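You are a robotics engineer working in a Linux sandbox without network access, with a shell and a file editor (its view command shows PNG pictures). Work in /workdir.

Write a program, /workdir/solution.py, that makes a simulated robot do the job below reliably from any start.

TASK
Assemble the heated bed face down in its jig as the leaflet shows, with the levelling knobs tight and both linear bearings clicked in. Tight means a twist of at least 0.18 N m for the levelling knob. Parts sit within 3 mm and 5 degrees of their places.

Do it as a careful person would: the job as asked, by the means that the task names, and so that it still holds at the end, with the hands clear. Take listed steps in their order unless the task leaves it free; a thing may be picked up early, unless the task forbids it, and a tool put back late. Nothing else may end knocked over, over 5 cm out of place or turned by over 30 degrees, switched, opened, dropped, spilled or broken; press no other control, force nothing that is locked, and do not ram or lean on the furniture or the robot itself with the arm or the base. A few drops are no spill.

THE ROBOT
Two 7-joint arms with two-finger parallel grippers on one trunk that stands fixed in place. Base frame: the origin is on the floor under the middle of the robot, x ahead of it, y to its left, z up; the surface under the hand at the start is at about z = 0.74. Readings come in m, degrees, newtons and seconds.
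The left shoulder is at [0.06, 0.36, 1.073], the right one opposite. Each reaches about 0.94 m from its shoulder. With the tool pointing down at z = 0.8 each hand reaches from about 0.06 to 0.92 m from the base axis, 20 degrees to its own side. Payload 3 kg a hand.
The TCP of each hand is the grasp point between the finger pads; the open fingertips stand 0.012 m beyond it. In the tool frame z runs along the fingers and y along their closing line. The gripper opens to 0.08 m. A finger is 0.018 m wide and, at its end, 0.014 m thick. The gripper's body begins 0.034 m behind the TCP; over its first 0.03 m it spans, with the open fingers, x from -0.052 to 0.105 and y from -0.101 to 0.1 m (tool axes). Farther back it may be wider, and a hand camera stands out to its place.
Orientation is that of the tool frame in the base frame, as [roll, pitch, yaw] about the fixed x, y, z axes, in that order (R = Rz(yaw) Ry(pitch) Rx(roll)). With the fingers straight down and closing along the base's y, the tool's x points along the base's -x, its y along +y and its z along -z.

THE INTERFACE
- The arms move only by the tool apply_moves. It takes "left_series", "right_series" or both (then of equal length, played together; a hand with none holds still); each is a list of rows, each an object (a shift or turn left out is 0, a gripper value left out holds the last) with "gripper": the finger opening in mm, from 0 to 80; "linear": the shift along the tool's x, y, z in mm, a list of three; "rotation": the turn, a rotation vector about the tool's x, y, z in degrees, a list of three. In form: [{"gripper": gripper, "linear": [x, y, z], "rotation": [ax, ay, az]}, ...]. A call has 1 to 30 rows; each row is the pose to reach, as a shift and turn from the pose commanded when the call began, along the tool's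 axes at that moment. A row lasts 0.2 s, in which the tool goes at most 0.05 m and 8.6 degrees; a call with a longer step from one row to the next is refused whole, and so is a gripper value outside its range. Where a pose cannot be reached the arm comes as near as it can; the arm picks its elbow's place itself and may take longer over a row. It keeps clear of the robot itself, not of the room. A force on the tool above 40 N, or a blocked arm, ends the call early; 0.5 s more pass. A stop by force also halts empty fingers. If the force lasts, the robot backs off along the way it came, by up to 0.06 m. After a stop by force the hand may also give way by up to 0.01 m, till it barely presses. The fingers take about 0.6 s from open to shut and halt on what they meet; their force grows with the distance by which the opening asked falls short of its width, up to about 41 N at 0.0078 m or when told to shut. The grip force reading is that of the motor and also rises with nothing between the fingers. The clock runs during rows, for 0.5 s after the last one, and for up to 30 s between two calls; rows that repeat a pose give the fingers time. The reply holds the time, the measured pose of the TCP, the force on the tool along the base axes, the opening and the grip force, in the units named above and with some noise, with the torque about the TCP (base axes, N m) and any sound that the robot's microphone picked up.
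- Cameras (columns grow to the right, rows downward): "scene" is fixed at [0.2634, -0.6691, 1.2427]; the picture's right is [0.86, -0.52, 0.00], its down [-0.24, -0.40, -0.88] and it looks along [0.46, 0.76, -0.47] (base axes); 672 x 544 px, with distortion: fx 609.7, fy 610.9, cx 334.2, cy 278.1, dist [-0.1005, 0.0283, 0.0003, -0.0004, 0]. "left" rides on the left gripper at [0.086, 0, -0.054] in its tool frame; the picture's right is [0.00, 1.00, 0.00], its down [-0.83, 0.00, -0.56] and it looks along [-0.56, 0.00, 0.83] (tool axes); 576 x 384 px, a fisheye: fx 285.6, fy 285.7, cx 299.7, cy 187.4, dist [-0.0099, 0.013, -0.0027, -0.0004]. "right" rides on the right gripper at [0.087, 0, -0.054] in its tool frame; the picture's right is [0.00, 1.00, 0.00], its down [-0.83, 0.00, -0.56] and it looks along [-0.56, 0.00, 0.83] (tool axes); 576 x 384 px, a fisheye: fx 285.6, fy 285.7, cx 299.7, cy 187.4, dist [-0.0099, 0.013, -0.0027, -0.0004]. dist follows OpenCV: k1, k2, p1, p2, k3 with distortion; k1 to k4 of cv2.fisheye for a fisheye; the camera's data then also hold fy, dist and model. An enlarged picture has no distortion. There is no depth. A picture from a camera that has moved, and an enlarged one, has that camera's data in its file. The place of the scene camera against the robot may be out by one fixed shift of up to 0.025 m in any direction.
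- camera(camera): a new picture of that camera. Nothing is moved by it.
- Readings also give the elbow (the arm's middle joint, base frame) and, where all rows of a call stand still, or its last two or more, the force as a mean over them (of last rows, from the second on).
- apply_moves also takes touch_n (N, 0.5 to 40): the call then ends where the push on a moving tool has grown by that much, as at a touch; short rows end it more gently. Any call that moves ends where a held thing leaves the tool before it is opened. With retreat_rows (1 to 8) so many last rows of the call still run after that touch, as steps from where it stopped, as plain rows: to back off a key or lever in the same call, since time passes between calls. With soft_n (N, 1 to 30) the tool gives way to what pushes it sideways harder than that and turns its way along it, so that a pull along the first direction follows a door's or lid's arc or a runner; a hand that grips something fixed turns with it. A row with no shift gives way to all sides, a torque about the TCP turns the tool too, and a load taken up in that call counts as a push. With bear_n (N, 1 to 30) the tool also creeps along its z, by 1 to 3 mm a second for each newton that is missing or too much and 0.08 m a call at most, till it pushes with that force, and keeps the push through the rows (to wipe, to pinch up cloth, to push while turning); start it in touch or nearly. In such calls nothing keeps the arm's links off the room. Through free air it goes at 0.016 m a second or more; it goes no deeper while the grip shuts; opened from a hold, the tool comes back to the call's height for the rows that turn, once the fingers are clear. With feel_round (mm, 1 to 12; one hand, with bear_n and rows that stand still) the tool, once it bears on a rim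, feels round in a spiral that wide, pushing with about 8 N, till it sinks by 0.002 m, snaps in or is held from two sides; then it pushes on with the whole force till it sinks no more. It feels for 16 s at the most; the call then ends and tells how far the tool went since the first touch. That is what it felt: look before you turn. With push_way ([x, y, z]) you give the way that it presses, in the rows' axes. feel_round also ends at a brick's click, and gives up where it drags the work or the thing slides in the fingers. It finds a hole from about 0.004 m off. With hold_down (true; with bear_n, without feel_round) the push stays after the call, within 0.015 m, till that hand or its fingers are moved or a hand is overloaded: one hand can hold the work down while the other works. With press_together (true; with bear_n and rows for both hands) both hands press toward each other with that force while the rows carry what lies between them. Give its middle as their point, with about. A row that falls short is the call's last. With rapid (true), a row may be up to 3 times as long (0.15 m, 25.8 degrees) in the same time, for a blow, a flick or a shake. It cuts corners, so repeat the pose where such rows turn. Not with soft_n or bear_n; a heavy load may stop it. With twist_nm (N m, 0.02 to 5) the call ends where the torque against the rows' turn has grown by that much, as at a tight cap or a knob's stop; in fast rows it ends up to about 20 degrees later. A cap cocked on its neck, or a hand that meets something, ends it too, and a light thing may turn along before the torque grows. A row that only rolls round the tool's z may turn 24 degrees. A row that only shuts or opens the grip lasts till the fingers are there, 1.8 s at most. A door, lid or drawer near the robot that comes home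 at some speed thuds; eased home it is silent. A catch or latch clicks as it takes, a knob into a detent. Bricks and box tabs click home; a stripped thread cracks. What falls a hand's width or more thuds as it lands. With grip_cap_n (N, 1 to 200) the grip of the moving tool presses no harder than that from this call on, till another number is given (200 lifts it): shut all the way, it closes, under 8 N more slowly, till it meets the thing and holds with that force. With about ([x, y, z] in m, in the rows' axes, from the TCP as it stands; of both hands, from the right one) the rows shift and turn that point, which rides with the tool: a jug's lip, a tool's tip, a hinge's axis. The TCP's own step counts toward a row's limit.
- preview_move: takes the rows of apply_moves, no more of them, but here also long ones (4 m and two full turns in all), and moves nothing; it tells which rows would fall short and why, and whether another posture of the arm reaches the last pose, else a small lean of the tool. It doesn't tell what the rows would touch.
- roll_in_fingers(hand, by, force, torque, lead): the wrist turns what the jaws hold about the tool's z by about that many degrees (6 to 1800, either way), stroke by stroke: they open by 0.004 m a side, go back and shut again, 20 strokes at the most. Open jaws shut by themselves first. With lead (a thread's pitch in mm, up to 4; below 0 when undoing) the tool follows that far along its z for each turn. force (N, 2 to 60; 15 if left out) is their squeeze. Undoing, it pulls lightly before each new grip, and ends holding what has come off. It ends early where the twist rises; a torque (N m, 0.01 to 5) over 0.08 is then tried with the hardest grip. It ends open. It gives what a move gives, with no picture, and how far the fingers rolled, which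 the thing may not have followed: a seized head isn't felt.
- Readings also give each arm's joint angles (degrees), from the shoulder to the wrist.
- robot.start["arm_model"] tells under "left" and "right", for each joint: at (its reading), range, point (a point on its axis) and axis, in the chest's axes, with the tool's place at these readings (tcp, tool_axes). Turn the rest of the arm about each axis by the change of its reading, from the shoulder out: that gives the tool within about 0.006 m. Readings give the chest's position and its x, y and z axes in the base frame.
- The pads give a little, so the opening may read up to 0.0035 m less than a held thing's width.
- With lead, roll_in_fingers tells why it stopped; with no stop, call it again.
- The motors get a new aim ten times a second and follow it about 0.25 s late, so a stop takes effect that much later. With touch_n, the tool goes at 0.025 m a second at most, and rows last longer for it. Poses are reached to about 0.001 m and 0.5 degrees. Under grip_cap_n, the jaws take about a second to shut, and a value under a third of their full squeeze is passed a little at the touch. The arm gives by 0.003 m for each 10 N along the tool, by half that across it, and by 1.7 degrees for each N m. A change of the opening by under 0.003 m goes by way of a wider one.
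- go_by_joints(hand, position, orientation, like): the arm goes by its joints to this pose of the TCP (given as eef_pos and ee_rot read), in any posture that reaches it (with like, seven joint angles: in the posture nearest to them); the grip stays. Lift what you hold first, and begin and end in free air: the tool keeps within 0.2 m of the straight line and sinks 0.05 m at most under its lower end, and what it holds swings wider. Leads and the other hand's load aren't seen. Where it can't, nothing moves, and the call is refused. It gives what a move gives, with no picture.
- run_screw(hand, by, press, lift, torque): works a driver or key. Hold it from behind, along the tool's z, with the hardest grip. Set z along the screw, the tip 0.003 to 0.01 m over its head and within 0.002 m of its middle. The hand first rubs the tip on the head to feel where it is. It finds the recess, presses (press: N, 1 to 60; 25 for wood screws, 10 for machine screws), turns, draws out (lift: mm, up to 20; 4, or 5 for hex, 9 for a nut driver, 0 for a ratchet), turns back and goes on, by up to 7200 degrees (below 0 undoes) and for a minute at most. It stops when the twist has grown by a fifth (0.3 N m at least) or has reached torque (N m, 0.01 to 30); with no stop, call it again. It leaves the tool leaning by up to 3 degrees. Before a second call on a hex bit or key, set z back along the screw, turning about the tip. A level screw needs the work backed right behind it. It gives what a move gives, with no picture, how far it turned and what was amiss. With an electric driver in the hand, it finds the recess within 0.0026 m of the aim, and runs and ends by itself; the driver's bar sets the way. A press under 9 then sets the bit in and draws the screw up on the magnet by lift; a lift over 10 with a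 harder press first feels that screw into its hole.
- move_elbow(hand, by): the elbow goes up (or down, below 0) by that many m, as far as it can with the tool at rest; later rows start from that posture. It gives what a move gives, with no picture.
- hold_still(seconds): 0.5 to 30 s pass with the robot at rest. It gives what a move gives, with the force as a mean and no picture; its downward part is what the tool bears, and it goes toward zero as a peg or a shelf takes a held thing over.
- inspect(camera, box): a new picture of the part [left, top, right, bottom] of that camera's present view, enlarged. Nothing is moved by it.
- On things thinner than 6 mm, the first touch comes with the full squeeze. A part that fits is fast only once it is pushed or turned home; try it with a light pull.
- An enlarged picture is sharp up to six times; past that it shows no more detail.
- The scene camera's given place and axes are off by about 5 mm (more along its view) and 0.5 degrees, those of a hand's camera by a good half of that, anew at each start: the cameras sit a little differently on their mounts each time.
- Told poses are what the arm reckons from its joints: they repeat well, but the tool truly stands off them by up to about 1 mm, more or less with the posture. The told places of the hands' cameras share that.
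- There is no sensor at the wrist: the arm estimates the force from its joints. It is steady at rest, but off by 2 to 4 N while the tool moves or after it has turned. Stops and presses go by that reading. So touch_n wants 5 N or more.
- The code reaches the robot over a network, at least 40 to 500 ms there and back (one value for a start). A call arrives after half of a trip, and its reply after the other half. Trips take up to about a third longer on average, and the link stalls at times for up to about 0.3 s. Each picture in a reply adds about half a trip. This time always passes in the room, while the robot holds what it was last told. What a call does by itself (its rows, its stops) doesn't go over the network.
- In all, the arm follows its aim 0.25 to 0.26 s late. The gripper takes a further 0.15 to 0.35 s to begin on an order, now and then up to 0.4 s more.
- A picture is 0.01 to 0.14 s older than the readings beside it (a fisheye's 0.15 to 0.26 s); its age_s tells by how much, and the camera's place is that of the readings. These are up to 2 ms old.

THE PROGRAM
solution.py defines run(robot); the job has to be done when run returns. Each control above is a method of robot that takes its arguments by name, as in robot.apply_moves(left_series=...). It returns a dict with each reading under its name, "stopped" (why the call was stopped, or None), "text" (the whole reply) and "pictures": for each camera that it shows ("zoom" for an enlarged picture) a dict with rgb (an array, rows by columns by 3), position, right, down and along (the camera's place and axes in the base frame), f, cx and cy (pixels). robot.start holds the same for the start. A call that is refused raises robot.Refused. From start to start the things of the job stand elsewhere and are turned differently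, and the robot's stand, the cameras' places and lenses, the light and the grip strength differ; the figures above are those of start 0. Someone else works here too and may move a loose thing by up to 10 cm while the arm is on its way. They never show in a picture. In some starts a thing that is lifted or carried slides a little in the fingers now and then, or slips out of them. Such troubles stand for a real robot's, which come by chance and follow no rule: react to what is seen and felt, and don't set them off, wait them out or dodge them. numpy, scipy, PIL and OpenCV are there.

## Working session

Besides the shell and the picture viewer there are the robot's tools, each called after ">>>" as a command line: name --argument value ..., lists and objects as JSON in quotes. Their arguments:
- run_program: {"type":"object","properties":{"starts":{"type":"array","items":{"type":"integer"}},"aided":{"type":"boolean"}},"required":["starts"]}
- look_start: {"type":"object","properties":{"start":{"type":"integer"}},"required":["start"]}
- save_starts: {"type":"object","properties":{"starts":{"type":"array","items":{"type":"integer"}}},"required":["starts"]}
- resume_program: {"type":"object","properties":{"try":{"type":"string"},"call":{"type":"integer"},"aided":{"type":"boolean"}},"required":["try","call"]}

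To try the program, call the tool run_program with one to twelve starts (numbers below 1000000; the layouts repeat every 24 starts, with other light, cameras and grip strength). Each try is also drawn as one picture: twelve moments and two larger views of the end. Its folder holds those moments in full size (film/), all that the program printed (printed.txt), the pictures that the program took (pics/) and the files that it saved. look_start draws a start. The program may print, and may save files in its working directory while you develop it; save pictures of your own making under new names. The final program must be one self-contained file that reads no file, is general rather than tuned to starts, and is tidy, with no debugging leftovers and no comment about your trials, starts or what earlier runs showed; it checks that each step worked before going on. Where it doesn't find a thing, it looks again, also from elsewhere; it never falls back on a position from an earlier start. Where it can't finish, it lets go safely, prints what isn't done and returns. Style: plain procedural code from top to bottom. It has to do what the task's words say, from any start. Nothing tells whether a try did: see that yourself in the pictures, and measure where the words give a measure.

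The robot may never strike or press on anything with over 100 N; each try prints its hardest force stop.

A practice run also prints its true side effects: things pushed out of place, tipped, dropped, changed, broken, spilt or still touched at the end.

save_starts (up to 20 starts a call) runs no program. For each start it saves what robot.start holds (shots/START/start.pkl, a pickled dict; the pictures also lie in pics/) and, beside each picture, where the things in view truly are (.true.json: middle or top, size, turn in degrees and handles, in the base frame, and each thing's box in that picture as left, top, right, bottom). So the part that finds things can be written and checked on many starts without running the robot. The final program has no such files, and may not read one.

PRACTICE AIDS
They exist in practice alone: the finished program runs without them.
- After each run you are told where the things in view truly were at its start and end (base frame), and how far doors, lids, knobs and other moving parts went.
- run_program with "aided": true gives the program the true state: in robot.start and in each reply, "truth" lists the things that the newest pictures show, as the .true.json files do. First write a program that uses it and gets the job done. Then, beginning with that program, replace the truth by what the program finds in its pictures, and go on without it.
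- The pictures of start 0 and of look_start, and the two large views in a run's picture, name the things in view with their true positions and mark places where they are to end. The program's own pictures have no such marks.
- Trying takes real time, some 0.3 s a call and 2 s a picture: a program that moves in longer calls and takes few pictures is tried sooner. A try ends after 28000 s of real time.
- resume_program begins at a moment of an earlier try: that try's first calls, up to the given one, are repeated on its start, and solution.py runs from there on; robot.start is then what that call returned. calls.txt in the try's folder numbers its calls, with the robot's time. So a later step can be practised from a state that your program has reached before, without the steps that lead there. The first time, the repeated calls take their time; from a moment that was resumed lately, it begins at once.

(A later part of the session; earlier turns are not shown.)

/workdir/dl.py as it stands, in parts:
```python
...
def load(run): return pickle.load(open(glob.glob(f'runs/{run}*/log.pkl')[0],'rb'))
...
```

```bash
cd /workdir && cat src/g_*.py; cat dev/hook.py dev/drop.py; cat an.py
```

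```text
# ---------------------------------------------------------------- fitting a part

def plan_seat(part, place):
    """The hand that fits a part at a place on the bed, and that place turned as suits the hand."""
    options = []
    for hand, twin in product(SIDE, part.twins):
        pose = job.bed @ place @ twin @ part.hold
        room = leeway(pose, hand_points(50))
        if tilt(twin) < 1 and reachable(hand, pose) and room > 0:
            cost = (3 * (hand == 'right') + strain(hand, pose) + max(0, 25 - room) / 8
                    + max(0, stretch(hand, pose) - 711))
            options.append((cost, hand, place @ twin))
    if not options:
        raise Unfinished(f'no hand reaches the place of the {part.name}')
    return min(options, key=itemgetter(0))[1:]


def height_over(hand, pose):
    return tool(hand)[2, 3] - pose[2, 3]


def stir(hand, end, radius):
    """Circle over a tool pose with a light push, so that a part which rests on a rim finds its way in."""
    pressed = raised(end, height_over(hand, end) - 4)
    play(hand, [pressed] + [frame((x, y, 0)) @ pressed for x, y in circle(radius, count=10)] + [pressed])


def sink(hand, end, stages):
    """Lower a held part to a tool pose by stages, each a little past a height at which it may catch."""
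    for height in stages:
        for radius in (1.5, 2.2, 3.0, None):
            creep(hand, raised(end, height))
            if height_over(hand, end) < max(height, 1.3) + 1.5:
                break
            if radius is None or not holding(hand):
                return False
            stir(hand, end, radius)
        end = frame((*(tool(hand) - end)[:2, 3], 0)) @ end
    return holding(hand)


def click_in(hand, end):
    """Press a held bearing into its clips till it is heard to snap in."""
    job.heard = ''
    for depth, radius in ((2.5, 0), (5, 1.2), (5, 2.0), (9, 0)):
        creep(hand, raised(end, -depth), 8 + depth)
        if radius and holding(hand) and not clicked():
            stir(hand, end, radius)
        if clicked() or not holding(hand):
            break
    return clicked()


def clicked():
    """Whether a bearing was heard to snap in, and not to pop out again."""
    return max(job.heard.rfind('snap'), job.heard.rfind('click')) > job.heard.rfind('pop')


def entry_height(part, seat):
    """The height over its seat at which a part meets the screw or the clips."""
    return 10 if part is BEARING else job.bed[2, 3] + SCREW_TOP - seat[2, 3]


def insert(hand, part, held, seat):
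    """Carry a held part over its seat, measure it in the fingers and lower it. Tells whether it went in."""
    entry = entry_height(part, seat)
    for _ in range(3):
        if not travel(hand, cruising(raised(seat @ inv(held), entry + 12)), apply(held, part.solid.edges[::20, 0])):
            return False
        held = measure_held(hand, part, held) if holding(hand) else None
        if held is None or not within(part, held @ part.hold, 7, 10):
            return False
        end = seat @ inv(held)
        if not fly(hand, raised(end, entry + 4), step=10):
            return False
        if part is BEARING:
            went_in = click_in(hand, end)
        elif part is KNOB:
            went_in = sink(hand, raised(end, THREAD), [3.5, -2.5])
        elif part is SHORT_SPACER:  # the fingers stay above the cable channel; it slides down the rest by itself
            went_in = sink(hand, end, [entry - 5, 10])
        else:
            went_in = sink(hand, end, [entry - 5.5, -2.5])
        if went_in or not holding(hand):
            return went_in
    return False


def tighten(hand, seat, height):
    """Run the knob between the fingers down its screw from a height. Tells whether it stood the twist that is tight.

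    The squeeze is limited, so the fingers slip before the thread suffers. The torque reading has an offset that
    changes with the arm's posture, so the twist is taken as what goes when the fingers open, over several strokes.
    """
    def free(angle):
        pose = seat @ KNOB.hold @ frame(yaw=angle)
        return strain(hand, pose) < 1.2 and leeway(pose, hand_points(50)) > 3

    def rolled(start, end, rate, height, drop=0.0):
        shares = np.linspace(0, 1, int(abs(end - start) / rate - 0.01) + 2)[1:]
        return [raised(axis, height - s * drop) @ frame(yaw=start + s * (end - start)) for s in shares]

    first = -30 * len(list(takewhile(free, range(-30, -151, -30))))
    last = 30 * len(list(takewhile(free, range(30, first + 181, 30))))
    axis = seat @ KNOB.hold
    axis[:2, 3] = tool(hand)[:2, 3]
    angle, twists, job.heard = 0, [], ''
    play(hand, [tool(hand), 49, *path(hand, tool(hand), raised(axis, height), 5)])
    while len(twists) < 20 and sum(twist >= TIGHT for twist in twists[-5:]) < 3:
        stroke = max(30, last - first) if height > 0 else min(60, max(30, last - first))
        back, drop = rolled(angle, last - stroke, 22.5, height), np.clip(stroke / 360 * PITCH, 0, max(height, 0))
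        if not (play(hand, [*back, back[-1], 0], grip_cap_n=30) and holding(hand)
                and play(hand, rolled(last - stroke, last, 15, height - 1, drop))):
            return False
        angle, height, shut = last, height - drop, job.readings[hand + '_ft_torque'][2]
        play(hand, [49])
        if height <= 0:
            twists.append(shut - job.readings[hand + '_ft_torque'][2])
    if 'crack' in job.heard:
        raise Unfinished('a thread was heard to strip')
    return sum(twist >= TIGHT for twist in twists[-5:]) >= 3


def bring(hand, part, seat):
    """Fetch a part, put it in its seat and let go. Tells whether it was felt or heard to go home."""
    held = take(hand, part)
    home = insert(hand, part, held, seat)
    if home and part is KNOB:
        home = tighten(hand, seat, THREAD)
    elif not home and holding(hand):
        fly(hand, cruising(raised(tool(hand), 10)), step=10)
        set_down(hand, hand, part, held)
        return False
    let_go(hand)
    return home


def mend(hand, part, pose, seat):
    """Take hold of a part that is on its place but not home, and finish it. Tells whether it went home."""
    height = pose[2, 3] - seat[2, 3]
    grip = (raised(seat, height) if len(part.twins) > 2 else pose) @ part.hold
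    play(hand, [part.grips[0][2] + 8])
    home = fly(hand, raised(grip, 22)) and creep(hand, grip) and play(hand, [0]) and holding(hand)
    if home and part is KNOB:
        home = tighten(hand, seat, np.clip(height, 0, THREAD))
    elif home and part is BEARING:
        home = click_in(hand, seat @ part.hold)
    elif home:
        home = insert(hand, part, inv(part.hold), seat)
    let_go(hand)
    return home


def fit_part(part, place):
    """Fit one part at a place on the bed and check it."""
    hand, place = plan_seat(part, place)
    pose, before = None, overlook(hand) if part is BEARING else None
    for _ in range(7):
        measure_bed(hand)
        seat = job.bed @ place
        home = bring(hand, part, seat) if pose is None else mend(hand, part, pose, seat)
        pose = measure_fitted(hand, part, seat)
        if pose is not None and within(part, inv(seat) @ pose, 2.8, 4.5) and (home or part not in (KNOB, BEARING)):
            job.fitted.append((part, seat))
            return
        if pose is None:
            if part is BEARING:
                retrieve_bearing(hand, before)
            survey()
    raise Unfinished(f'the {part.name} would not go in')


# ---------------------------------------------------------------- the job

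def find_bed():
    for _ in range(3):
        survey()
        job.bed = spot_bed()
        if job.bed is not None:
            job.backdrop = spot_backdrop()
            return
    raise Unfinished('the jig is not found')


def run(robot):
    job.robot, job.readings, job.heard = robot, dict(robot.start), ''
    job.aim = {hand: tool(hand) for hand in SIDE}
    job.lens = {hand: robot.start['pictures'][hand] for hand in SIDE}
    job.wood = {hand: np.float32(np.median(job.lens[hand]['rgb'][20:200, 100:480], axis=(0, 1))) for hand in SIDE}
    job.mount = {hand: MOUNT for hand in SIDE}
    job.backdrop, job.fitted, job.surveys = GRID[-1, :, 0], [], 0

    steps = [(GUIDE, frame((*SCREWS[0], 3), -90)), (SHORT_SPACER, frame((*SCREWS[0], 6)))]
    steps += [(SPACER, frame((x, y, 3))) for x, y in SCREWS[1:]]
    steps += [(CARRIAGE, frame((0, 0, 21), -90))]
    steps += [(KNOB, frame((x, y, 24))) for x, y in SCREWS]
    steps += [(BEARING, frame((x, 0, 34.5), -90)) for x in (37, -37)]
    try:
        find_bed()
        for part, place in steps:
            fit_part(part, place)
        print('The heated bed is assembled.')
    except (Unfinished, robot.Refused) as reason:
        print(f'Stopped: {reason}. Not done:', ', '.join(part.name for part, _ in steps[len(job.fitted):]))
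        for hand in SIDE:
            job.aim[hand] = tool(hand)
            put_down(hand)
    for hand in SIDE:
        park(hand)


# ======== development hook ========
import pickle as _pickle, traceback as _tb, os as _os, sys as _sys
np.set_printoptions(precision=1, suppress=True, linewidth=220)
_D = SimpleNamespace(n=0, k=0, pic=0, out=None, log=[], truth=None)
_MAXBAD = 3
def six(T): return np.r_[T[:3, 3], turn_of(T)].round(2)
def say(*a):
    print(*a, file=_D.out, flush=True)
def _who(n=3):
    return '<'.join([f.name for f in _tb.extract_stack()[::-1] if f.name[0] not in '<_' and f.name not in ('play', 'run', 'send', 'fit', 'run_path')][:n])
class _Proxy:
    def __init__(s, r): s.r = r; s.start = r.start; s.Refused = r.Refused
    def __getattr__(s, name):
        def _f(**kw):
            _D.n += 1
            r = getattr(s.r, name)(**kw)
            _D.pic += bool(r.get('pictures'))
            _D.log.append((name, kw, {k: v for k, v in r.items() if k not in ('pictures',)}, _D.pic, list(r.get('pictures', {}))))
            h = kw.get('hand') or ('left' if 'left_series' in kw else 'right' if 'right_series' in kw else None)
            if h and 'clock' in r:
                ex = ' | '.join(l.split('; the commanded')[0].replace('the force on the tool changed by as much as was asked', 'touch') for l in r['text'].split('\n') if not l.startswith(('stops so far', 'left_', 'right_', 'chest', 'clock', 'left joints', 'right joints')))
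                q = r[h+'_joint angles']
                say(f"#{_D.n} {r['clock']:.0f} {h[0]} {_who()} {np.array(r[h+'_eef_pos'])*1000} F={np.round(r[h+'_force']).astype(int)} Tz={r[h+'_ft_torque'][2]} g={r[h+'_finger_gap']*1000:.1f}/{r[h+'_finger_force']:.0f} q={q[2]:.0f},{q[6]:.0f} {'!! '+ex if ex else ''}")
            return r
        return _f
_fit = fit
def fit(sights, solid, guess, axes, doubt, reach):
    T, q = _fit(sights, solid, guess, axes, doubt, reach)
    _D.k += 1
    if not ('measure_fitted' in _who(3) and doubt[0] > 1.5 and q < .6): say(f"  fit{_D.k} pic{_D.pic} {_who(2)} at={T[:3,3]} d={six(inv(axes) @ T @ inv(guess) @ axes)} q={q:.2f}")
    ims = []
    if 'measure_fitted' in _who(3) and doubt[0] > 1.5 and q < .6: return T, q
    for v, _ in sights:
        im = (255 * (np.asarray(v.lens['rgb']) / 255) ** .75).astype(np.uint8)
        for p in outline(v, solid, T)[1]:
            cv2.circle(im, tuple(np.int32(p * 16).tolist()), 14, (0, 255, 0), -1, cv2.LINE_AA, 4)
        ims.append(cv2.resize(im, (576, 576)) if len(sights) > 1 else im)
    cv2.imwrite(f'fit{_D.k:03d}_{_who(1)}.jpg', (np.vstack([np.hstack(ims[:2]), np.hstack(ims[2:])]) if len(ims) == 4 else np.hstack(ims))[..., ::-1], [1, 80])
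    return T, q
def _short(a):
    if isinstance(a, np.ndarray): return f'{a[:3,3]}y{heading(a[:3,0]):.0f}t{tilt(a):.0f}' if a.shape == (4, 4) else str(a) if a.size < 7 else '..'
    if isinstance(a, SimpleNamespace): return getattr(a, 'name', None) or ('..' if hasattr(a, 'light') or hasattr(a, 'faces') else ' '.join(f'{k}={_short(v)}' for k, v in vars(a).items() if k not in ('hand', 'lying', 'width')))
    if isinstance(a, (tuple, list)): return '(' + ', '.join(_short(x) for x in a[:6]) + ')'
    return f'{a:.2f}' if isinstance(a, (float, np.floating)) else str(a)
def _wrap(name):
    g = globals()[name]
    def _f(*a, **k):
        if name == 'fit_part':
            say(f'== call {_D.n} {_short(a)}'); _D.bad = 0; _D.s0 = job.surveys
            _pickle.dump({k: v for k, v in vars(job).items() if k != 'robot'}, open(f'state{_D.n}.pkl', 'wb'))
        if name == 'best_spot' and job.surveys - _D.s0 > _MAXBAD: raise Unfinished('dev stop surveys')
        r = g(*a, **k)
        say(f'  > {name}{_short(a)} -> {_short(r)}')
        if name == 'measure_fitted' and (r is None or not within(a[1], inv(a[2]) @ r, 2.8, 4.5)):
            _D.bad = getattr(_D, 'bad', 0) + 1
            if _D.bad >= _MAXBAD: raise Unfinished('dev stop')
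        return r
    globals()[name] = _f
for _n in 'fit_part plan_seat best_spot click_in match plan_grip plan_set_down pick set_down insert sink tighten spot_stray bring mend measure_fitted'.split():
    if _n in globals(): _wrap(_n)
_run = run
def run(robot):
    _D.out = open('trace.txt', 'w')
    proxy = _Proxy(robot)
    if robot.start.get('clock', 1) > 0:
        path = open('/workdir/tmp/resume.txt').read().strip()
        state = _pickle.load(open('/workdir/runs/' + path, 'rb'))
        proxy.start = {**state['readings'], 'pictures': state['lens']}
        done, inner = list(state['fitted']), globals()['fit_part']
        def _load():
            vars(job).update(state); job.fitted = []
            job.readings.update(robot.start)
        def _skip(part, place):
            if len(job.fitted) < len(done): job.fitted.append((part, done[len(job.fitted)][1]))
            else: inner(part, place)
        globals().update(find_bed=_load, fit_part=_skip)
        _D.n = int(path.split('state')[1].split('.')[0])
    try:
        _run(proxy)
    finally:
        _pickle.dump(dict(start={k: v for k, v in robot.start.items()}, log=_D.log, truth=_D.truth, **{k: getattr(job, k) for k in ('wood', 'mount') if hasattr(job, k)}), open('calls.pkl', 'wb'))

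# inject one drop per chosen part near its seat
_insert = insert
def insert(hand, part, held, seat):
    if not hasattr(_D, 'rng'):
        _D.rng = np.random.default_rng(int(job.wood['left'].sum() * 7 + job.bed[1, 3]) + _SEED); _D.dropped = set()
    k = len(job.fitted)
    if k == 5 and _D.rng.random() < .5: _D.dropped.add(k)
    if k not in _D.dropped and k in _DROPS:
        _D.dropped.add(k)
        rng = _D.rng
        goal = cruising(seat @ inv(held)); d = (tool(hand) - goal)[:3, 3] * (1, 1, 0)
        back = 0 if rng.random() < .3 else rng.uniform(15, 110)
        way = d / norm(d)
        if not travel(hand, frame(way * (back + 45 * (back > 0))) @ goal, apply(held, part.solid.edges[::20, 0])): return False
        step = inv(job.aim[hand])[:3, :3] @ (-way * 20 * (back > 0))
        send('apply_moves', **{hand + '_series': [dict(linear=(step * (i + 1)).tolist(), gripper=gap(hand) + 20) for i in range(4)]})
        job.aim[hand] = tool(hand); send('hold_still', seconds=1.0)
        nm = part.name.split()[-1]
        say('  DROP', part.name, round(back), [(t['centre'], t['yaw'], t['tilt']) for t in job.readings.get('truth', []) if nm in t['name']])
        return False
    return _insert(hand, part, held, seat)
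_fp = fit_part
def fit_part(part, place):
    try: _fp(part, place)
    except Unfinished as e:
        say('  FAIL', part.name, e); print('FAIL', len(job.fitted), part.name, e)
        if part is CARRIAGE: raise
        for hand in SIDE: put_down(hand)
        job.fitted.append((part, job.bed @ place))
_SEED = 0
_DROPS = (0, 1, 2, 4, 5, 6, 9, 10, 11)
import sys,glob,re
for d in sorted(glob.glob(f'/workdir/runs/{sys.argv[1]}*'),key=lambda d:int(d.split('start')[1])):
    L=open(d+'/trace.txt').read().split('\n'); out=[]; tw=[]; last=0; cur=''
    for l in L:
        if l.startswith('== '): out.append(cur); m=re.match(r'== call (\d+) \((\w\w)',l); cur=f'{m[2]}{m[1]}:'
        elif l.startswith('#'):
            if 'stir<' in l: cur+='~'
            if ' tighten<' in l:
                v=float(l.split('Tz=')[1].split()[0])
                if re.search(r'g=[45][0-9.]+/0',l): tw.append(round(100*(last-v)))
                last=v
            if 'out of reach' in l: cur+='R'
            elif '!!' in l and not re.search('touch|torque grew|snap',l): cur+='!'
            if 'thud' in l: cur+='T'
            if 'pop' in l or 'crack' in l: cur+='POP'
        elif '> best_spot' in l: cur+='S' if l.endswith('None') else '.'
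        elif '> plan_grip' in l and l.endswith('None'): cur+='G'
        elif '> pick' in l: cur+='p' if l.endswith('True') else 'P'
        elif '> set_down' in l: cur+='d'
        elif '> sink' in l and l.endswith('False'): cur+='K'
        elif '> click_in' in l and l.endswith('False'): cur+='C'
        elif '> insert' in l: cur+='i' if l.endswith('True') else 'I'
        elif '> tighten' in l: cur+=f'{len(tw)-1}'+str(tw[-5:]).replace(' ','')+'N'*l.endswith('False'); tw=[]
        elif 'DROP' in l: cur+='_v_'
        elif 'FAIL' in l: cur+='FAIL'
        elif '> spot_stray' in l: cur+='y' if l.endswith('None') else 'Y'
        elif '> mend' in l: cur+='M'
        elif '> measure_fitted' in l and l.endswith('None'): cur+='F'
    print(d.split('start')[1],'|',re.sub(r'(.)\1{5,}',lambda m:f'{m[1]}x{len(m[0])}',' '.join(out[1:]+[cur]))[:900])
```

```bash
cd /workdir && python3 an.py 018; grep -n "tighten<" runs/018_start32/trace.txt | grep '!!' | cut -c1-330; grep -n "tighten<" runs/018_start35/trace.txt | grep '!!' | cut -c1-330; grep -n "out of reach" runs/018_start29/trace.txt | cut -c1-400
```

```text
3 | ca22:.p_v_F.p~i sh92:.p_v_F.pd.pi sp178:.p_v_F.pd.piiM sp283:.p~i sp310:.p_v_F...S....S....SFAIL ca449:.p_v_F....S..S...SFAIL
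24 | ca22:.pd.p_v_F.pd.pi sh130:.p_v_F.pi sp196:.p_v_F.pi sp262:.pd.p~i sp311:.p_v_F.pi ca377:.p_v_F...S..S..SFAIL
29 | ca22:.P.pd.p_v_F.pi sh116:.p_v_F..S....S...SFAIL sp249:.p_v_F.pi sp316:.pi sp341:.pd.p_v_F.pi ca429:.P.p_v_~~~KIMiM kn522:.p_v_F.pi32[-11,1,-4,-10,0]N20[-2,-1,-6,1,-1]NMFAIL kn766:.RRP.pi15[-6,-4,48,39,44] kn844:.RRP.RRP.RRPRS.pi15[-10,-3,45,40,33] kn951:.p_v_F.P.PS.P.PS.P.PSFAIL be1099:.p_v_FYPYPYPYP.pd.p~i!POP be1245:..P....S.x9S...FAIL
32 | ca22:.p_v_ sh47:.pd.p_v_F.pd.pi sp155:.p_v_F.pi sp221:.pd.pi sp266:.pd.p_v_F.pi ca354:.pi kn382:.p_v_15[17,12,22,31,95]M kn465:.pi16[-1,42,11,54,62] kn539:.pi!12[1,-4,-20,0,10]N4[17,21,50,-3,21]M kn630:.p_v_F.pi32[15,4,13,6,3]N20[-3,-3,-17,11,-5]NMFAIL be874:.P.p_v_M be924:.pd.p_v_FYpdy.pi
33 | ca22:.p_v_F.pd.pi sh108:.p_v_F.pi sp174:.p_v_F.pd.p~i sp264:.pd.pi sp311:.p_v_FSSSFAIL ca417:.pi kn446:.p_v_F.p~i21[3,15,18,33,43] kn578:.pi15[5,10,61,20,30] kn649:.pi14[-9,4,36,42,49] kn720:.pd.p_v_F.pi15[-4,-1,33,46,33] be852:.pd.p_v_FYpdy..pi be969:.p_v_FYPYPYPYpd.pi
35 | ca22:.pd.p_v_F.pd.pd.p~i sh152:.pd.p_v_F.p~i sp242:.p_v_F.p~i sp310:.pd.p~~~i sp363:.pd.p_v_F.p~~i ca455:.p~i kn485:.p_v_16[5,1,58,34,19]M kn571:.p~i!14[3,8,5,15,18]N4[-2,43,16,45,22]M kn670:.pd.pd.pd.pd.p~~~i!14[-1,-12,5,9,16]N4[-39,43,45,37,44]M kn853:.p_v_F..S.PS..SFAIL be978:.p_v_M be1021:.p_v_~~CM~~CM~~CM~~CM~~CM~~CMFAIL
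677:#598 1083 l tighten<bring<fit_part [634.3 260.7 777.3] F=[ 3 -2 -3] Tz=0.04 g=39.1/30 q=28,-110 !! stopped in row 12 (left hand): the force on the tool passed its limit at 40 N (the readings are from after the stop)
702:#638 1088 l tighten<bring<fit_part [775.2 309.5 777.1] F=[ 1 -3  0] Tz=-0.18 g=38.8/30 q=39,-106 !! stopped in row 4 (left hand): the force on the tool passed its limit at 40 N (the readings are from after the stop)
951:#821 1430 l tighten<bring<fit_part [635.7 310.3 777.1] F=[ 0 -1 -1] Tz=-0.26 g=39.0/31 q=36,-105 !! stopped in row 4 (left hand): the force on the tool passed its limit at 40 N (the readings are from after the stop)
795:#773 1150 l fly<cross<travel [548.6 -81.1 850.6] F=[ 1 -2  1] Tz=-0.06 g=79.8/0 q=-91,27 !! left hand out of reach, approached as far as the arm can: row 9 (row 9: joint 1 at its end (1 is at the shoulder); short by 0.038 m and 5.0 degrees)
801:#776 1152 l fly<cross<travel [548.9 -81.  850.1] F=[ 1 -1  1] Tz=0.02 g=79.8/0 q=-92,26 !! left hand out of reach, approached as far as the arm can: row 1 (row 1: joint 1 at its end (1 is at the shoulder); short by 0.005 m and 3.0 degrees)
896:#850 1306 l fly<cross<travel [546.7 -81.8 850.5] F=[ 0  2 -1] Tz=-0.11 g=79.8/0 q=-92,27 !! left hand out of reach, approached as far as the arm can: row 9 (row 9: joint 1 at its end (1 is at the shoulder); short by 0.037 m and 4.0 degrees)
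902:#853 1308 l fly<cross<travel [546.7 -81.9 850.1] F=[0 1 0] Tz=-0.11 g=79.8/0 q=-92,26 !! left hand out of reach, approached as far as the arm can: row 1 (row 1: joint 1 at its end (1 is at the shoulder); short by 0.005 m and 3.0 degrees)
906:#856 1311 l fly<cross<travel [647.6 -32.6 843.8] F=[0 1 1] Tz=-0.07 g=79.8/0 q=-89,32 !! left hand out of reach, approached as far as the arm can: row 4 (row 4: joint 1 at its end (1 is at the shoulder); short by 0.026 m and 2.0 degrees)
912:#859 1313 l fly<cross<travel [651.6 -30.4 842.8] F=[ 1  1 -1] Tz=-0.07 g=79.8/0 q=-89,33 !! left hand out of reach, approached as far as the arm can: row 1 (row 1: joint 1 at its end (1 is at the shoulder); short by 0.008 m and 2.0 degrees)
916:#862 1315 l fly<cross<travel [650.9 -30.1 843.6] F=[2 2 0] Tz=-0.09 g=79.8/0 q=-91,33 !! left hand out of reach, approached as far as the arm can: row 1 (row 1: joint 1 at its end (1 is at the shoulder); short by 0.018 m and 2.0 degrees)
925:#865 1318 l fly<cross<travel [ 551.4 -110.9  822.9] F=[ 0  3 -3] Tz=-0.3 g=79.8/0 q=-93,79 !! left hand out of reach, approached as far as the arm can: row 6 (row 6: joint 1, 2 at its end (1 is at the shoulder); short by 0.025 m and 6.0 degrees)
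927:#866 1319 l fly<cross<travel [ 551.7 -110.   824.5] F=[ 1  3 -2] Tz=-0.32 g=79.8/0 q=-92,75 !! left hand out of reach, approached as far as the arm can: row 2 (row 2: joint 1, 2 at its end (1 is at the shoulder); short by 0.004 m and 7.0 degrees)
```

```bash
cd /workdir && sed -n 625,700p runs/018_start32/trace.txt | cut -c1-200; cat tmp/k1.py; cat kn.py
```

```text
#551 956 l fly<pick<take [747.2 376.  775.5] F=[ 3  1 -2] Tz=-0.06 g=50.0/0 q=8,-46 
#552 958 l creep<pick<take [746.8 375.8 753.9] F=[ 0 -1  0] Tz=0.15 g=50.0/0 q=8,-46 
#553 961 l pick<take<bring [746.8 375.9 753.9] F=[ 0 -1 -1] Tz=0.18 g=38.8/30 q=8,-46 
#554 962 l fly<pick<take [746.6 376.2 812. ] F=[-1  0  1] Tz=0.05 g=38.8/30 q=9,-47 
  > pick(left, knob, pose=[746.9 376.7 753.8]y129t180 held=[-0.  0. 14.]y180t180 opening=49.50 ready=True) -> True
#555 964 l fly<cross<travel [635.2 260.7 812. ] F=[ 0  0 -1] Tz=-0.05 g=38.8/30 q=12,-42 
  fit174 pic170 refine<measure_held at=[635.1 260.7 798.6] d=[ 0.  -0.1 -0.6 -0.  -0.1 -0.1] q=0.82
  fit175 pic170 refine<measure_held at=[635.3 260.4 798.4] d=[-0.2 -0.1 -0.3  0.2 -0.4 -8.4] q=0.90
  fit176 pic170 refine<measure_held at=[635.1 260.8 798.6] d=[ 0.1 -0.1 -0.6 -0.1 -0.1  9.3] q=0.85
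#557 966 l fly<insert<insert [635.3 261.5 794. ] F=[0 0 0] Tz=0.15 g=38.8/30 q=11,-40 
#558 968 l creep<sink<insert [635.5 261.2 785.3] F=[1 1 1] Tz=0.02 g=38.8/30 q=11,-40 
#559 969 l creep<sink<insert [635.4 260.9 782.3] F=[-4  2  6] Tz=0.2 g=38.8/30 q=11,-40 
  > sink(left, [635.2 261.1 781.9]y121t180, (3.50, -2.50)) -> True
  > insert(left, knob, [-0.  0. 14.]y180t180, [635.3 260.9 763.4]y-60t0) -> True
#560 971 l tighten<bring<fit_part [635.4 260.9 782.2] F=[ 1  0 -1] Tz=0.03 g=48.9/0 q=11,-41 
#561 974 l tighten<bring<fit_part [635.3 261.  782.2] F=[-6  2  1] Tz=0.01 g=38.8/30 q=-6,35 
#562 977 l tighten<bring<fit_part [635.2 260.6 781.6] F=[0 0 1] Tz=0.0 g=38.8/30 q=28,-118 
#563 979 l tighten<bring<fit_part [635.2 260.6 781.6] F=[ 4 -2 -3] Tz=0.05 g=48.9/0 q=28,-118 
#564 983 l tighten<bring<fit_part [635.5 261.1 781.8] F=[-7  3  0] Tz=0.15 g=38.8/30 q=-5,35 
#565 986 l tighten<bring<fit_part [634.8 260.3 781.3] F=[ 0 -1  0] Tz=0.05 g=38.8/30 q=29,-118 
#566 988 l tighten<bring<fit_part [634.8 260.3 781.3] F=[ 5 -2 -3] Tz=0.12 g=48.9/0 q=29,-118 
#567 992 l tighten<bring<fit_part [635.9 260.5 782. ] F=[-6  2  3] Tz=-0.03 g=38.8/30 q=-5,36 
#568 995 l tighten<bring<fit_part [634.8 260.2 781.4] F=[-1  0 -2] Tz=0.03 g=38.8/30 q=29,-118 
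#569 997 l tighten<bring<fit_part [634.8 260.2 781.5] F=[ 3  0 -5] Tz=-0.08 g=48.9/0 q=29,-118 
#570 1001 l tighten<bring<fit_part [635.8 260.9 781. ] F=[-7  3  2] Tz=0.04 g=38.8/30 q=-5,36 
#571 1004 l tighten<bring<fit_part [634.6 260.4 780.7] F=[-2 -2  0] Tz=0.01 g=38.8/30 q=29,-118 
#572 1006 l tighten<bring<fit_part [634.6 260.4 780.7] F=[ 1 -1 -3] Tz=-0.14 g=48.9/0 q=29,-118 
#573 1010 l tighten<bring<fit_part [635.5 260.6 780.5] F=[-6  2  1] Tz=0.03 g=38.8/30 q=-5,36 
#574 1013 l tighten<bring<fit_part [635.  260.3 779.9] F=[ 1 -2 -1] Tz=-0.03 g=38.6/30 q=29,-118 
#575 1015 l tighten<bring<fit_part [634.9 260.3 779.9] F=[ 5 -3 -3] Tz=-0.02 g=48.7/0 q=29,-118 
#576 1019 l tighten<bring<fit_part [635.5 260.5 780.4] F=[-6  3  2] Tz=-0.02 g=38.8/30 q=-4,36 
#577 1022 l tighten<bring<fit_part [634.8 260.3 779.7] F=[-1 -1  0] Tz=0.06 g=38.6/30 q=29,-118 
#578 1024 l tighten<bring<fit_part [634.8 260.3 779.7] F=[ 2 -2 -3] Tz=0.05 g=48.7/0 q=29,-118 
#579 1028 l tighten<bring<fit_part [635.5 261.  779.7] F=[-6  4  1] Tz=0.28 g=38.6/30 q=-4,36 
#580 1031 l tighten<bring<fit_part [634.8 260.3 779.1] F=[-1 -2  0] Tz=-0.27 g=38.6/30 q=29,-118 
#581 1032 l tighten<bring<fit_part [634.8 260.3 779.1] F=[ 3 -2 -4] Tz=-0.09 g=48.7/0 q=29,-118 
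#582 1036 l tighten<bring<fit_part [635.7 260.7 779.5] F=[-6  1  1] Tz=0.18 g=38.6/30 q=-4,36 
#583 1040 l tighten<bring<fit_part [634.6 260.4 779. ] F=[ 1 -1  0] Tz=-0.05 g=38.6/30 q=30,-118 
#584 1041 l tighten<bring<fit_part [634.5 260.4 778.9] F=[ 4 -1 -3] Tz=-0.06 g=48.6/0 q=30,-118 
#585 1045 l tighten<bring<fit_part [635.7 260.6 779.1] F=[-6  3  2] Tz=0.14 g=38.5/30 q=-4,36 
#586 1048 l tighten<bring<fit_part [635.  260.3 778.6] F=[-1 -2 -1] Tz=-0.1 g=38.5/30 q=29,-117 
#587 1050 l tighten<bring<fit_part [634.9 260.3 778.5] F=[ 2 -1 -4] Tz=-0.06 g=48.4/0 q=29,-117 
#588 1054 l tighten<bring<fit_part [635.4 260.8 778.3] F=[-5  1  1] Tz=-0.12 g=38.6/30 q=-4,36 
#589 1057 l tighten<bring<fit_part [634.9 260.3 777.6] F=[ 0 -3 -3] Tz=-0.13 g=38.6/30 q=29,-117 
#590 1058 l tighten<bring<fit_part [635.9 260.4 777.7] F=[ 3 -1 -4] Tz=0.07 g=48.6/0 q=29,-117 
#591 1062 l tighten<bring<fit_part [635.5 260.6 778. ] F=[-6  1  1] Tz=0.08 g=38.6/30 q=-4,36 
#592 1065 l tighten<bring<fit_part [635.  260.2 777.4] F=[ 1 -2 -4] Tz=0.04 g=38.6/30 q=29,-117 
#593 1067 l tighten<bring<fit_part [635.8 260.4 776.8] F=[ 3  0 -3] Tz=0.04 g=48.6/0 q=29,-117 
#594 1071 l tighten<bring<fit_part [636.1 260.6 778.1] F=[-6  3  2] Tz=0.26 g=38.5/30 q=-4,36 
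#595 1074 l tighten<bring<fit_part [634.6 260.4 777.6] F=[-1 -2  1] Tz=0.02 g=38.5/30 q=30,-117 
#596 1076 l tighten<bring<fit_part [634.5 260.4 777.5] F=[ 2 -2 -3] Tz=-0.08 g=49.6/0 q=30,-117 
#597 1080 l tighten<bring<fit_part [635.5 260.5 777.8] F=[-7  2  1] Tz=-0.05 g=38.6/30 q=-4,36 
#598 1083 l tighten<bring<fit_part [634.3 260.7 777.3] F=[ 3 -2 -3] Tz=0.04 g=39.1/30 q=28,-110 !! stopped in row 12 (left hand): the force on the tool passed its limit at 40 N (the readings are from 
  > tighten(left, [635.3 260.9 763.4]y-60t0, 4.90) -> False
#599 1085 l let_go<bring<fit_part [634.1 260.7 777.3] F=[ 2 -1 -4] Tz=0.07 g=43.1/0 q=28,-110 
#600 1087 l fly<let_go<bring [634.4 260.2 831.7] F=[ 2 -1 -4] Tz=-0.22 g=43.1/0 q=33,-114 
#601 1088 l let_go<bring<fit_part [634.4 260.1 831.6] F=[ 2 -1 -4] Tz=-0.16 g=79.9/0 q=33,-113 
  > bring(left, knob, [635.3 260.9 763.4]y-60t0) -> False
#602 1092 l fly<cross<travel [635.8 261.2 832.1] F=[-1  1 -1] Tz=0.05 g=79.9/0 q=18,-40 
  fit177 pic171 refine<measure_fitted at=[634.7 261.5 763.3] d=[-0.8 -0.2 -0.1  0.  -0.3 -4.3] q=0.35
  fit178 pic171 refine<measure_fitted at=[635.1 260.6 763.6] d=[ 0.2 -0.3  0.3 -0.3 -0.5 -4.9] q=0.89
  fit179 pic171 refine<measure_fitted at=[635.1 260.6 763.6] d=[ 0.2 -0.3  0.2 -0.5 -0.5  4.8] q=0.89
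  fit181 pic171 refine<measure_fitted at=[635.1 260.6 763.7] d=[ 0.2 -0.3 -4.7 -0.7 -1.1 -5.1] q=0.93
  fit182 pic171 refine<measure_fitted at=[635.  260.7 763.8] d=[ 0.  -0.4 -4.6 -1.  -0.6  4.8] q=0.91
  fit185 pic171 refine<measure_fitted at=[634.9 261.1 764.4] d=[-0.4 -0.2 -9.  -1.1 -0.5  3.7] q=0.79
  > measure_fitted(left, knob, [635.3 260.9 763.4]y-60t0) -> [635.1 260.6 763.6]y-75t1
#604 1094 l fly<cross<travel [705.  190.2 889.5] F=[ 1 -1 -3] Tz=0.04 g=79.9/0 q=24,-65 
  fit189 pic175 measure_bed<fit_part at=[704.9 190.3 739.7] d=[-0.1 -0.2  0.3 -0.  -0.   0.1] q=0.67
#609 1097 l mend<fit_part<fit_part [705.  190.5 889.6] F=[ 1 -1 -3] Tz=-0.02 g=48.0/0 q=24,-64 
#610 1099 l fly<mend<fit_part [635.  260.7 799.3] F=[ 0  1 -2] Tz=0.23 g=48.0/0 q=16,-39 
#611 1101 l creep<mend<fit_part [634.9 260.6 777.7] F=[ 0 -1 -2] Tz=-0.05 g=48.0/0 q=14,-38 
#612 1103 l mend<fit_part<fit_part [635.  260.7 777.8] F=[-1  0  1] Tz=-0.29 g=38.8/30 q=15,-38 
#613 1105 l tighten<mend<fit_part [635.  260.7 777.8] F=[ 0 -1  0] Tz=-0.13 g=48.9/0 q=15,-39 
#614 1107 l tighten<mend<fit_part [634.6 261.  777.8] F=[ 3  0 -1] Tz=-0.08 g=38.8/30 q=20,-64 
#615 1109 l tighten<mend<fit_part [635.  261.3 777.2] F=[ 6 -4 -1] Tz=-0.03 g=39.1/29 q=31,-116 
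#616 1110 l tighten<mend<fit_part [634.9 261.  777.2] F=[ 4 -2  0] Tz=-0.24 g=48.9/0 q=31,-116 
import pickle,sys,numpy as np
from scipy.spatial.transform import Rotation as R
d=pickle.load(open(f'/workdir/runs/{sys.argv[1]}/calls.pkl','rb'))['log']
o=int(sys.argv[4]) if len(sys.argv)>4 else 0
for n in range(int(sys.argv[2]),int(sys.argv[3])):
    name,kw,r,_,_=d[n-1-o]
    if 'clock' not in r: continue
    if name=='hold_still': print(f" h{r['left_ft_torque'][2]}",end=''); continue
    rows=kw['left_series']
    print(f"\n{n} {rows[-1]['rotation'][2]:.0f} yaw{-r['left_ee_rot'][2]:.0f} z{r['left_eef_pos'][2]*1000:.1f} g{r['left_finger_gap']*1000:.1f}/{r['left_finger_force']:.0f} F{np.round(r['left_force']).astype(int).tolist()} T{r['left_ft_torque'][2]} {r['stopped'][11:17] if r['stopped'] else ''}".replace(', ',','),end='')
"""knob angles from aided logs: total turn after first being on the thread"""
import pickle,sys,glob,numpy as np
for f in sorted(glob.glob(f'/workdir/runs/{sys.argv[1]}*/calls.pkl')):
    d=pickle.load(open(f,'rb'))['log']; st={}
    bed=[t for n,k,r,_,_ in d for t in r['truth'] if t['name']=='heated bed'][0]['centre']
    for name,kw,r,_,_ in d:
        for t in r['truth']:
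            c=np.array(t['centre'])-bed
            if 'knob' in t['name'] and abs(abs(c[:2])-.07).max()<.003 and t['centre'][2]<.777:
                s=st.setdefault(tuple(np.sign(c[:2])),[t['yaw'],0,0])
                s[1]+=(s[0]-t['yaw']+90)%360-90; s[0]=t['yaw']; s[2]=max(s[1:])
    print(f.split('/')[-2],[(int(s[1]),int(s[2]-s[1])) for s in st.values()])
```

```bash
cd /workdir && sed -n 780,810p runs/018_start29/trace.txt | cut -c1-260; python3 - <<'E'
import pickle,numpy as np
d=pickle.load(open('runs/018_start29/calls.pkl','rb'))
for i,(n,kw,r,_,_) in enumerate(d['log']):
    if 'left_joint angles' in r and (i%25==0 or 765<i<780) and i<880: print(i+1,np.round(np.array(r['left_eef_pos'])*1000),r['left_joint angles'],r['left_elbow'])
print(d['start']['arm_model']['left'])
E
```

```text
  fit181 pic238 refine<measure_fitted at=[723.6 120.4 759.6] d=[-0.1  0.5 -8.7 -0.5  0.8  7. ] q=0.98
  > measure_fitted(left, knob, [723.2 120.  763.3]y-60t0) -> [723.6 120.4 759.6]y-43t1
  FAIL knob dev stop
#761 1137 l let_go<put_down<fit_part [723.2 120.3 832.2] F=[ 0 -2  1] Tz=-0.03 g=79.8/0 q=-113,-9 
#762 1139 l fly<let_go<put_down [722.8 120.  887.2] F=[0 0 4] Tz=-0.16 g=79.8/0 q=-109,-10 
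#763 1140 l let_go<put_down<fit_part [722.9 120.  887. ] F=[0 0 4] Tz=-0.13 g=79.8/0 q=-109,-10 
#764 1140 r let_go<put_down<fit_part [ 379.8 -519.9 1000.5] F=[ 3 -1  2] Tz=-0.82 g=80.0/0 q=64,-71 
#765 1142 r fly<let_go<put_down [ 379.7 -519.2 1055.9] F=[ 4 -2  2] Tz=-0.77 g=80.0/0 q=57,-70 
#766 1143 r let_go<put_down<fit_part [ 379.7 -519.2 1055.8] F=[ 4 -2  2] Tz=-0.77 g=80.0/0 q=57,-70 
== call 766 (knob, [70. 70. 24.]y0t0)
  > plan_seat(knob, [70. 70. 24.]y0t0) -> (left, [70. 70. 24.]y-60t0)
#767 1144 r fly<cross<park [ 379.7 -520.  1000.3] F=[ 3 -2  1] Tz=-0.77 g=80.0/0 q=65,-72 
#768 1146 l fly<cross<travel [653.4 190.4 889.8] F=[ 0 -3  2] Tz=-0.01 g=79.8/0 q=-103,-36 
  fit188 pic242 measure_bed<fit_part at=[653.1 190.4 739.3] d=[ 0.   0.5 -0.1 -0.  -0.  -0. ] q=0.72
  > best_spot(knob, left, ()) -> [ 528. -134.  745.]
#773 1150 l fly<cross<travel [548.6 -81.1 850.6] F=[ 1 -2  1] Tz=-0.06 g=79.8/0 q=-91,27 !! left hand out of reach, approached as far as the arm can: row 9 (row 9: joint 1 at its end (1 is at the shoulder); short by 0.038 m and 5.0 degrees)
  > match(.., knob, [ 528. -134.  745.]) -> (0.56, [ 527.2 -134.   740. ]y20t0)
  fit189 pic244 refine<measure_loose at=[ 527.1 -134.2  739.9] d=[-0.1 -0.2 -0.1 -0.   0.   5. ] q=1.00
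  fit190 pic244 refine<measure_loose at=[ 527.1 -134.2  740. ] d=[-0.1 -0.2 -0.  -0.  -0.   7.7] q=0.41
  fit191 pic244 refine<measure_loose at=[ 527.1 -134.3  739.9] d=[-0.1 -0.2 -0.1 -0.   0.  -4.9] q=1.00
  > plan_grip(left, left, knob, [ 527.1 -134.2  739.9]y25t0, ()) -> pose=[ 527.1 -134.2  753.9]y85t180 held=[ 0. -0. 14.]y180t180 opening=49.50 ready=True
#776 1152 l fly<cross<travel [548.9 -81.  850.1] F=[ 1 -1  1] Tz=0.02 g=79.8/0 q=-92,26 !! left hand out of reach, approached as far as the arm can: row 1 (row 1: joint 1 at its end (1 is at the shoulder); short by 0.005 m and 3.0 degrees)
  > pick(left, knob, pose=[ 527.1 -134.2  753.9]y85t180 held=[ 0. -0. 14.]y180t180 opening=49.50 ready=True) -> False
#777 1153 l fly<cross<travel [548.8 -81.2 843.8] F=[0 0 1] Tz=-0.01 g=79.8/0 q=-93,38 
  > best_spot(knob, left, ([ 528. -134.  745.])) -> [762. 340. 745.]
#779 1156 l fly<cross<travel [762.9 340.  842.3] F=[ 2 -2  2] Tz=-0.04 g=79.8/0 q=-100,33 
  > match(.., knob, [762. 340. 745.]) -> (0.75, [759.6 341.6 740. ]y10t0)
  fit192 pic247 refine<measure_loose at=[759.6 341.4 740. ] d=[ 0.  -0.2 -0.   0.   0.   1.7] q=0.99
  fit193 pic247 refine<measure_loose at=[759.6 341.4 740. ] d=[ 0.  -0.2 -0.   0.   0.  11.6] q=0.99
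  fit194 pic247 refine<measure_loose at=[759.6 341.4 740. ] d=[ 0.  -0.2 -0.   0.   0.  -8.3] q=0.99
  > plan_grip(left, left, knob, [759.6 341.4 740. ]y12t0, ([ 527.1 -134.2  753.9]y85t180)) -> pose=[759.6 341.4 754. ]y162t180 held=[ 0.  0. 14.]y180t180 opening=49.50 ready=True
1 [ 380.  520. 1000.] [-12.6, -29.1, -14.5, 158.1, -9.0, 50.6, -19.5] [-0.027, 0.362, 1.3881]
51 [ 420. -120.  814.] [14.8, 37.9, 36.7, 118.1, -42.5, 30.1, -158.6] [0.2859, 0.2488, 1.2812]
176 [ 379.  519. 1000.] [24.0, -43.1, -51.1, 156.0, -37.6, 60.5, 2.6] [-0.077, 0.4912, 1.339]
226 [380. 520. 999.] [113.4, 36.7, -138.8, 157.3, 28.8, 55.2, -49.0] [0.055, 0.2109, 1.3641]
251 [654. 190. 889.] [140.4, -48.2, -116.6, 108.5, -51.6, 58.4, -42.9] [0.308, 0.469, 1.2561]
351 [380. 520. 999.] [34.9, -54.5, -60.1, 154.6, -49.0, 69.3, 11.5] [-0.0899, 0.5519, 1.29]
376 [618. -40. 758.] [163.7, -93.7, -100.2, 86.3, -93.3, 79.6, -9.3] [0.385, 0.371, 1.0381]
401 [720. 200. 980.] [139.3, -68.8, -94.4, 88.8, -68.7, 86.3, 46.6] [0.3392, 0.4911, 1.1824]
426 [584. 120. 815.] [136.7, -80.1, -101.1, 113.7, -85.0, 77.5, -6.1] [0.3439, 0.5159, 1.111]
476 [653. 192. 793.] [137.5, -62.9, -119.2, 110.3, -71.1, 48.2, -35.4] [0.3301, 0.509, 1.1809]
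501 [653. 190. 889.] [136.1, -55.9, -109.6, 108.1, -60.3, 63.9, -38.8] [0.313, 0.4959, 1.2281]
551 [ 379.  519. 1001.] [38.6, -59.8, -62.1, 153.9, -52.6, 74.1, 14.8] [-0.093, 0.575, 1.2649]
576 [679.  88. 754.] [160.1, -73.5, -120.5, 87.1, -72.2, 66.2, -35.7] [0.38, 0.4, 1.123]
601 [724. 120. 780.] [154.4, -79.4, -112.4, 81.9, -75.6, 69.8, -98.4] [0.3779, 0.428, 1.1]
626 [724. 120. 777.] [154.2, -80.6, -111.5, 81.7, -77.0, 70.5, -98.1] [0.3789, 0.429, 1.0938]
651 [724. 120. 777.] [155.2, -77.7, -114.7, 82.1, -73.4, 67.9, -38.5] [0.3779, 0.4239, 1.1071]
676 [724. 120. 777.] [154.0, -80.8, -111.3, 81.8, -77.0, 70.4, -98.3] [0.3779, 0.43, 1.0939]
701 [724. 120. 776.] [154.3, -80.3, -111.9, 81.8, -76.6, 70.0, -98.1] [0.3792, 0.4279, 1.0961]
726 [724. 120. 778.] [155.4, -77.7, -114.8, 81.9, -73.3, 67.9, -38.6] [0.3789, 0.424, 1.107]
751 [724. 120. 777.] [154.3, -80.2, -112.0, 81.7, -76.4, 70.0, -98.1] [0.3789, 0.428, 1.097]
767 [723. 120. 887.] [152.8, -68.3, -109.3, 84.4, -65.7, 74.4, -9.8] [0.3661, 0.4299, 1.165]
768 [653. 190. 890.] [133.1, -64.9, -102.9, 107.4, -68.7, 71.1, -35.9] [0.32, 0.52, 1.19]
773 [549. -81. 851.] [163.8, -90.5, -91.4, 96.2, -90.6, 88.8, 26.7] [0.386, 0.369, 1.0681]
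776 [549. -81. 850.] [163.8, -90.5, -91.5, 96.2, -90.6, 88.7, 25.8] [0.386, 0.369, 1.0681]
777 [549. -81. 844.] [163.8, -89.2, -93.3, 96.5, -89.8, 86.6, 38.4] [0.3859, 0.3692, 1.073]
779 [763. 340. 842.] [131.8, -82.5, -100.3, 84.3, -81.3, 80.5, 33.1] [0.3311, 0.541, 1.0997]
801 [724. 261. 781.] [136.4, -79.8, -109.5, 91.6, -79.8, 70.5, 74.5] [0.3421, 0.521, 1.102]
826 [724. 260. 778.] [135.1, -84.7, -105.4, 91.2, -85.0, 74.6, -105.1] [0.3412, 0.527, 1.0799]
{'at': [5.75, 4.77, 5.82, 124.38, -0.61, 50.86, 11.96], 'range': [[-164.0, 164.0], [-99.0, 99.0], [-164.0, 164.0], [6.0, 174.0], [-164.0, 164.0], [-33.0, 179.0], [-209.0, 119.0]], 'point': [[0.06, 0.36, 0.0], [0.06, 0.36, 0.0], [0.0861, 0.3574, 0.3149], [0.1667, 0.3409, 0.3081], [0.5093, 0.2694, 0.1298], [0.5093, 0.2694, 0.1298], [0.5954, 0.2511, 0.0228]], 'axis': [[0.0, 0.0, -1.0], [0.1002, 0.995, 0.0], [-0.0827, 0.0083, -0.9965], [0.2001, 0.9797, -0.0084], [-0.759, 0.1605, 0.631], [0.2067, 0.9784, -0.0002], [-0.0002, 0.0002, 1.0]], 'slides': [False, False, False, False, False, False, False], 'tcp': [0.5954, 0.2511, -0.0772], 'tool_axes': [[-1.0, -0.0005, -0.0002], [-0.0005, 1.0, -0.0002], [0.0002, -0.0002, -1.0]]}
```

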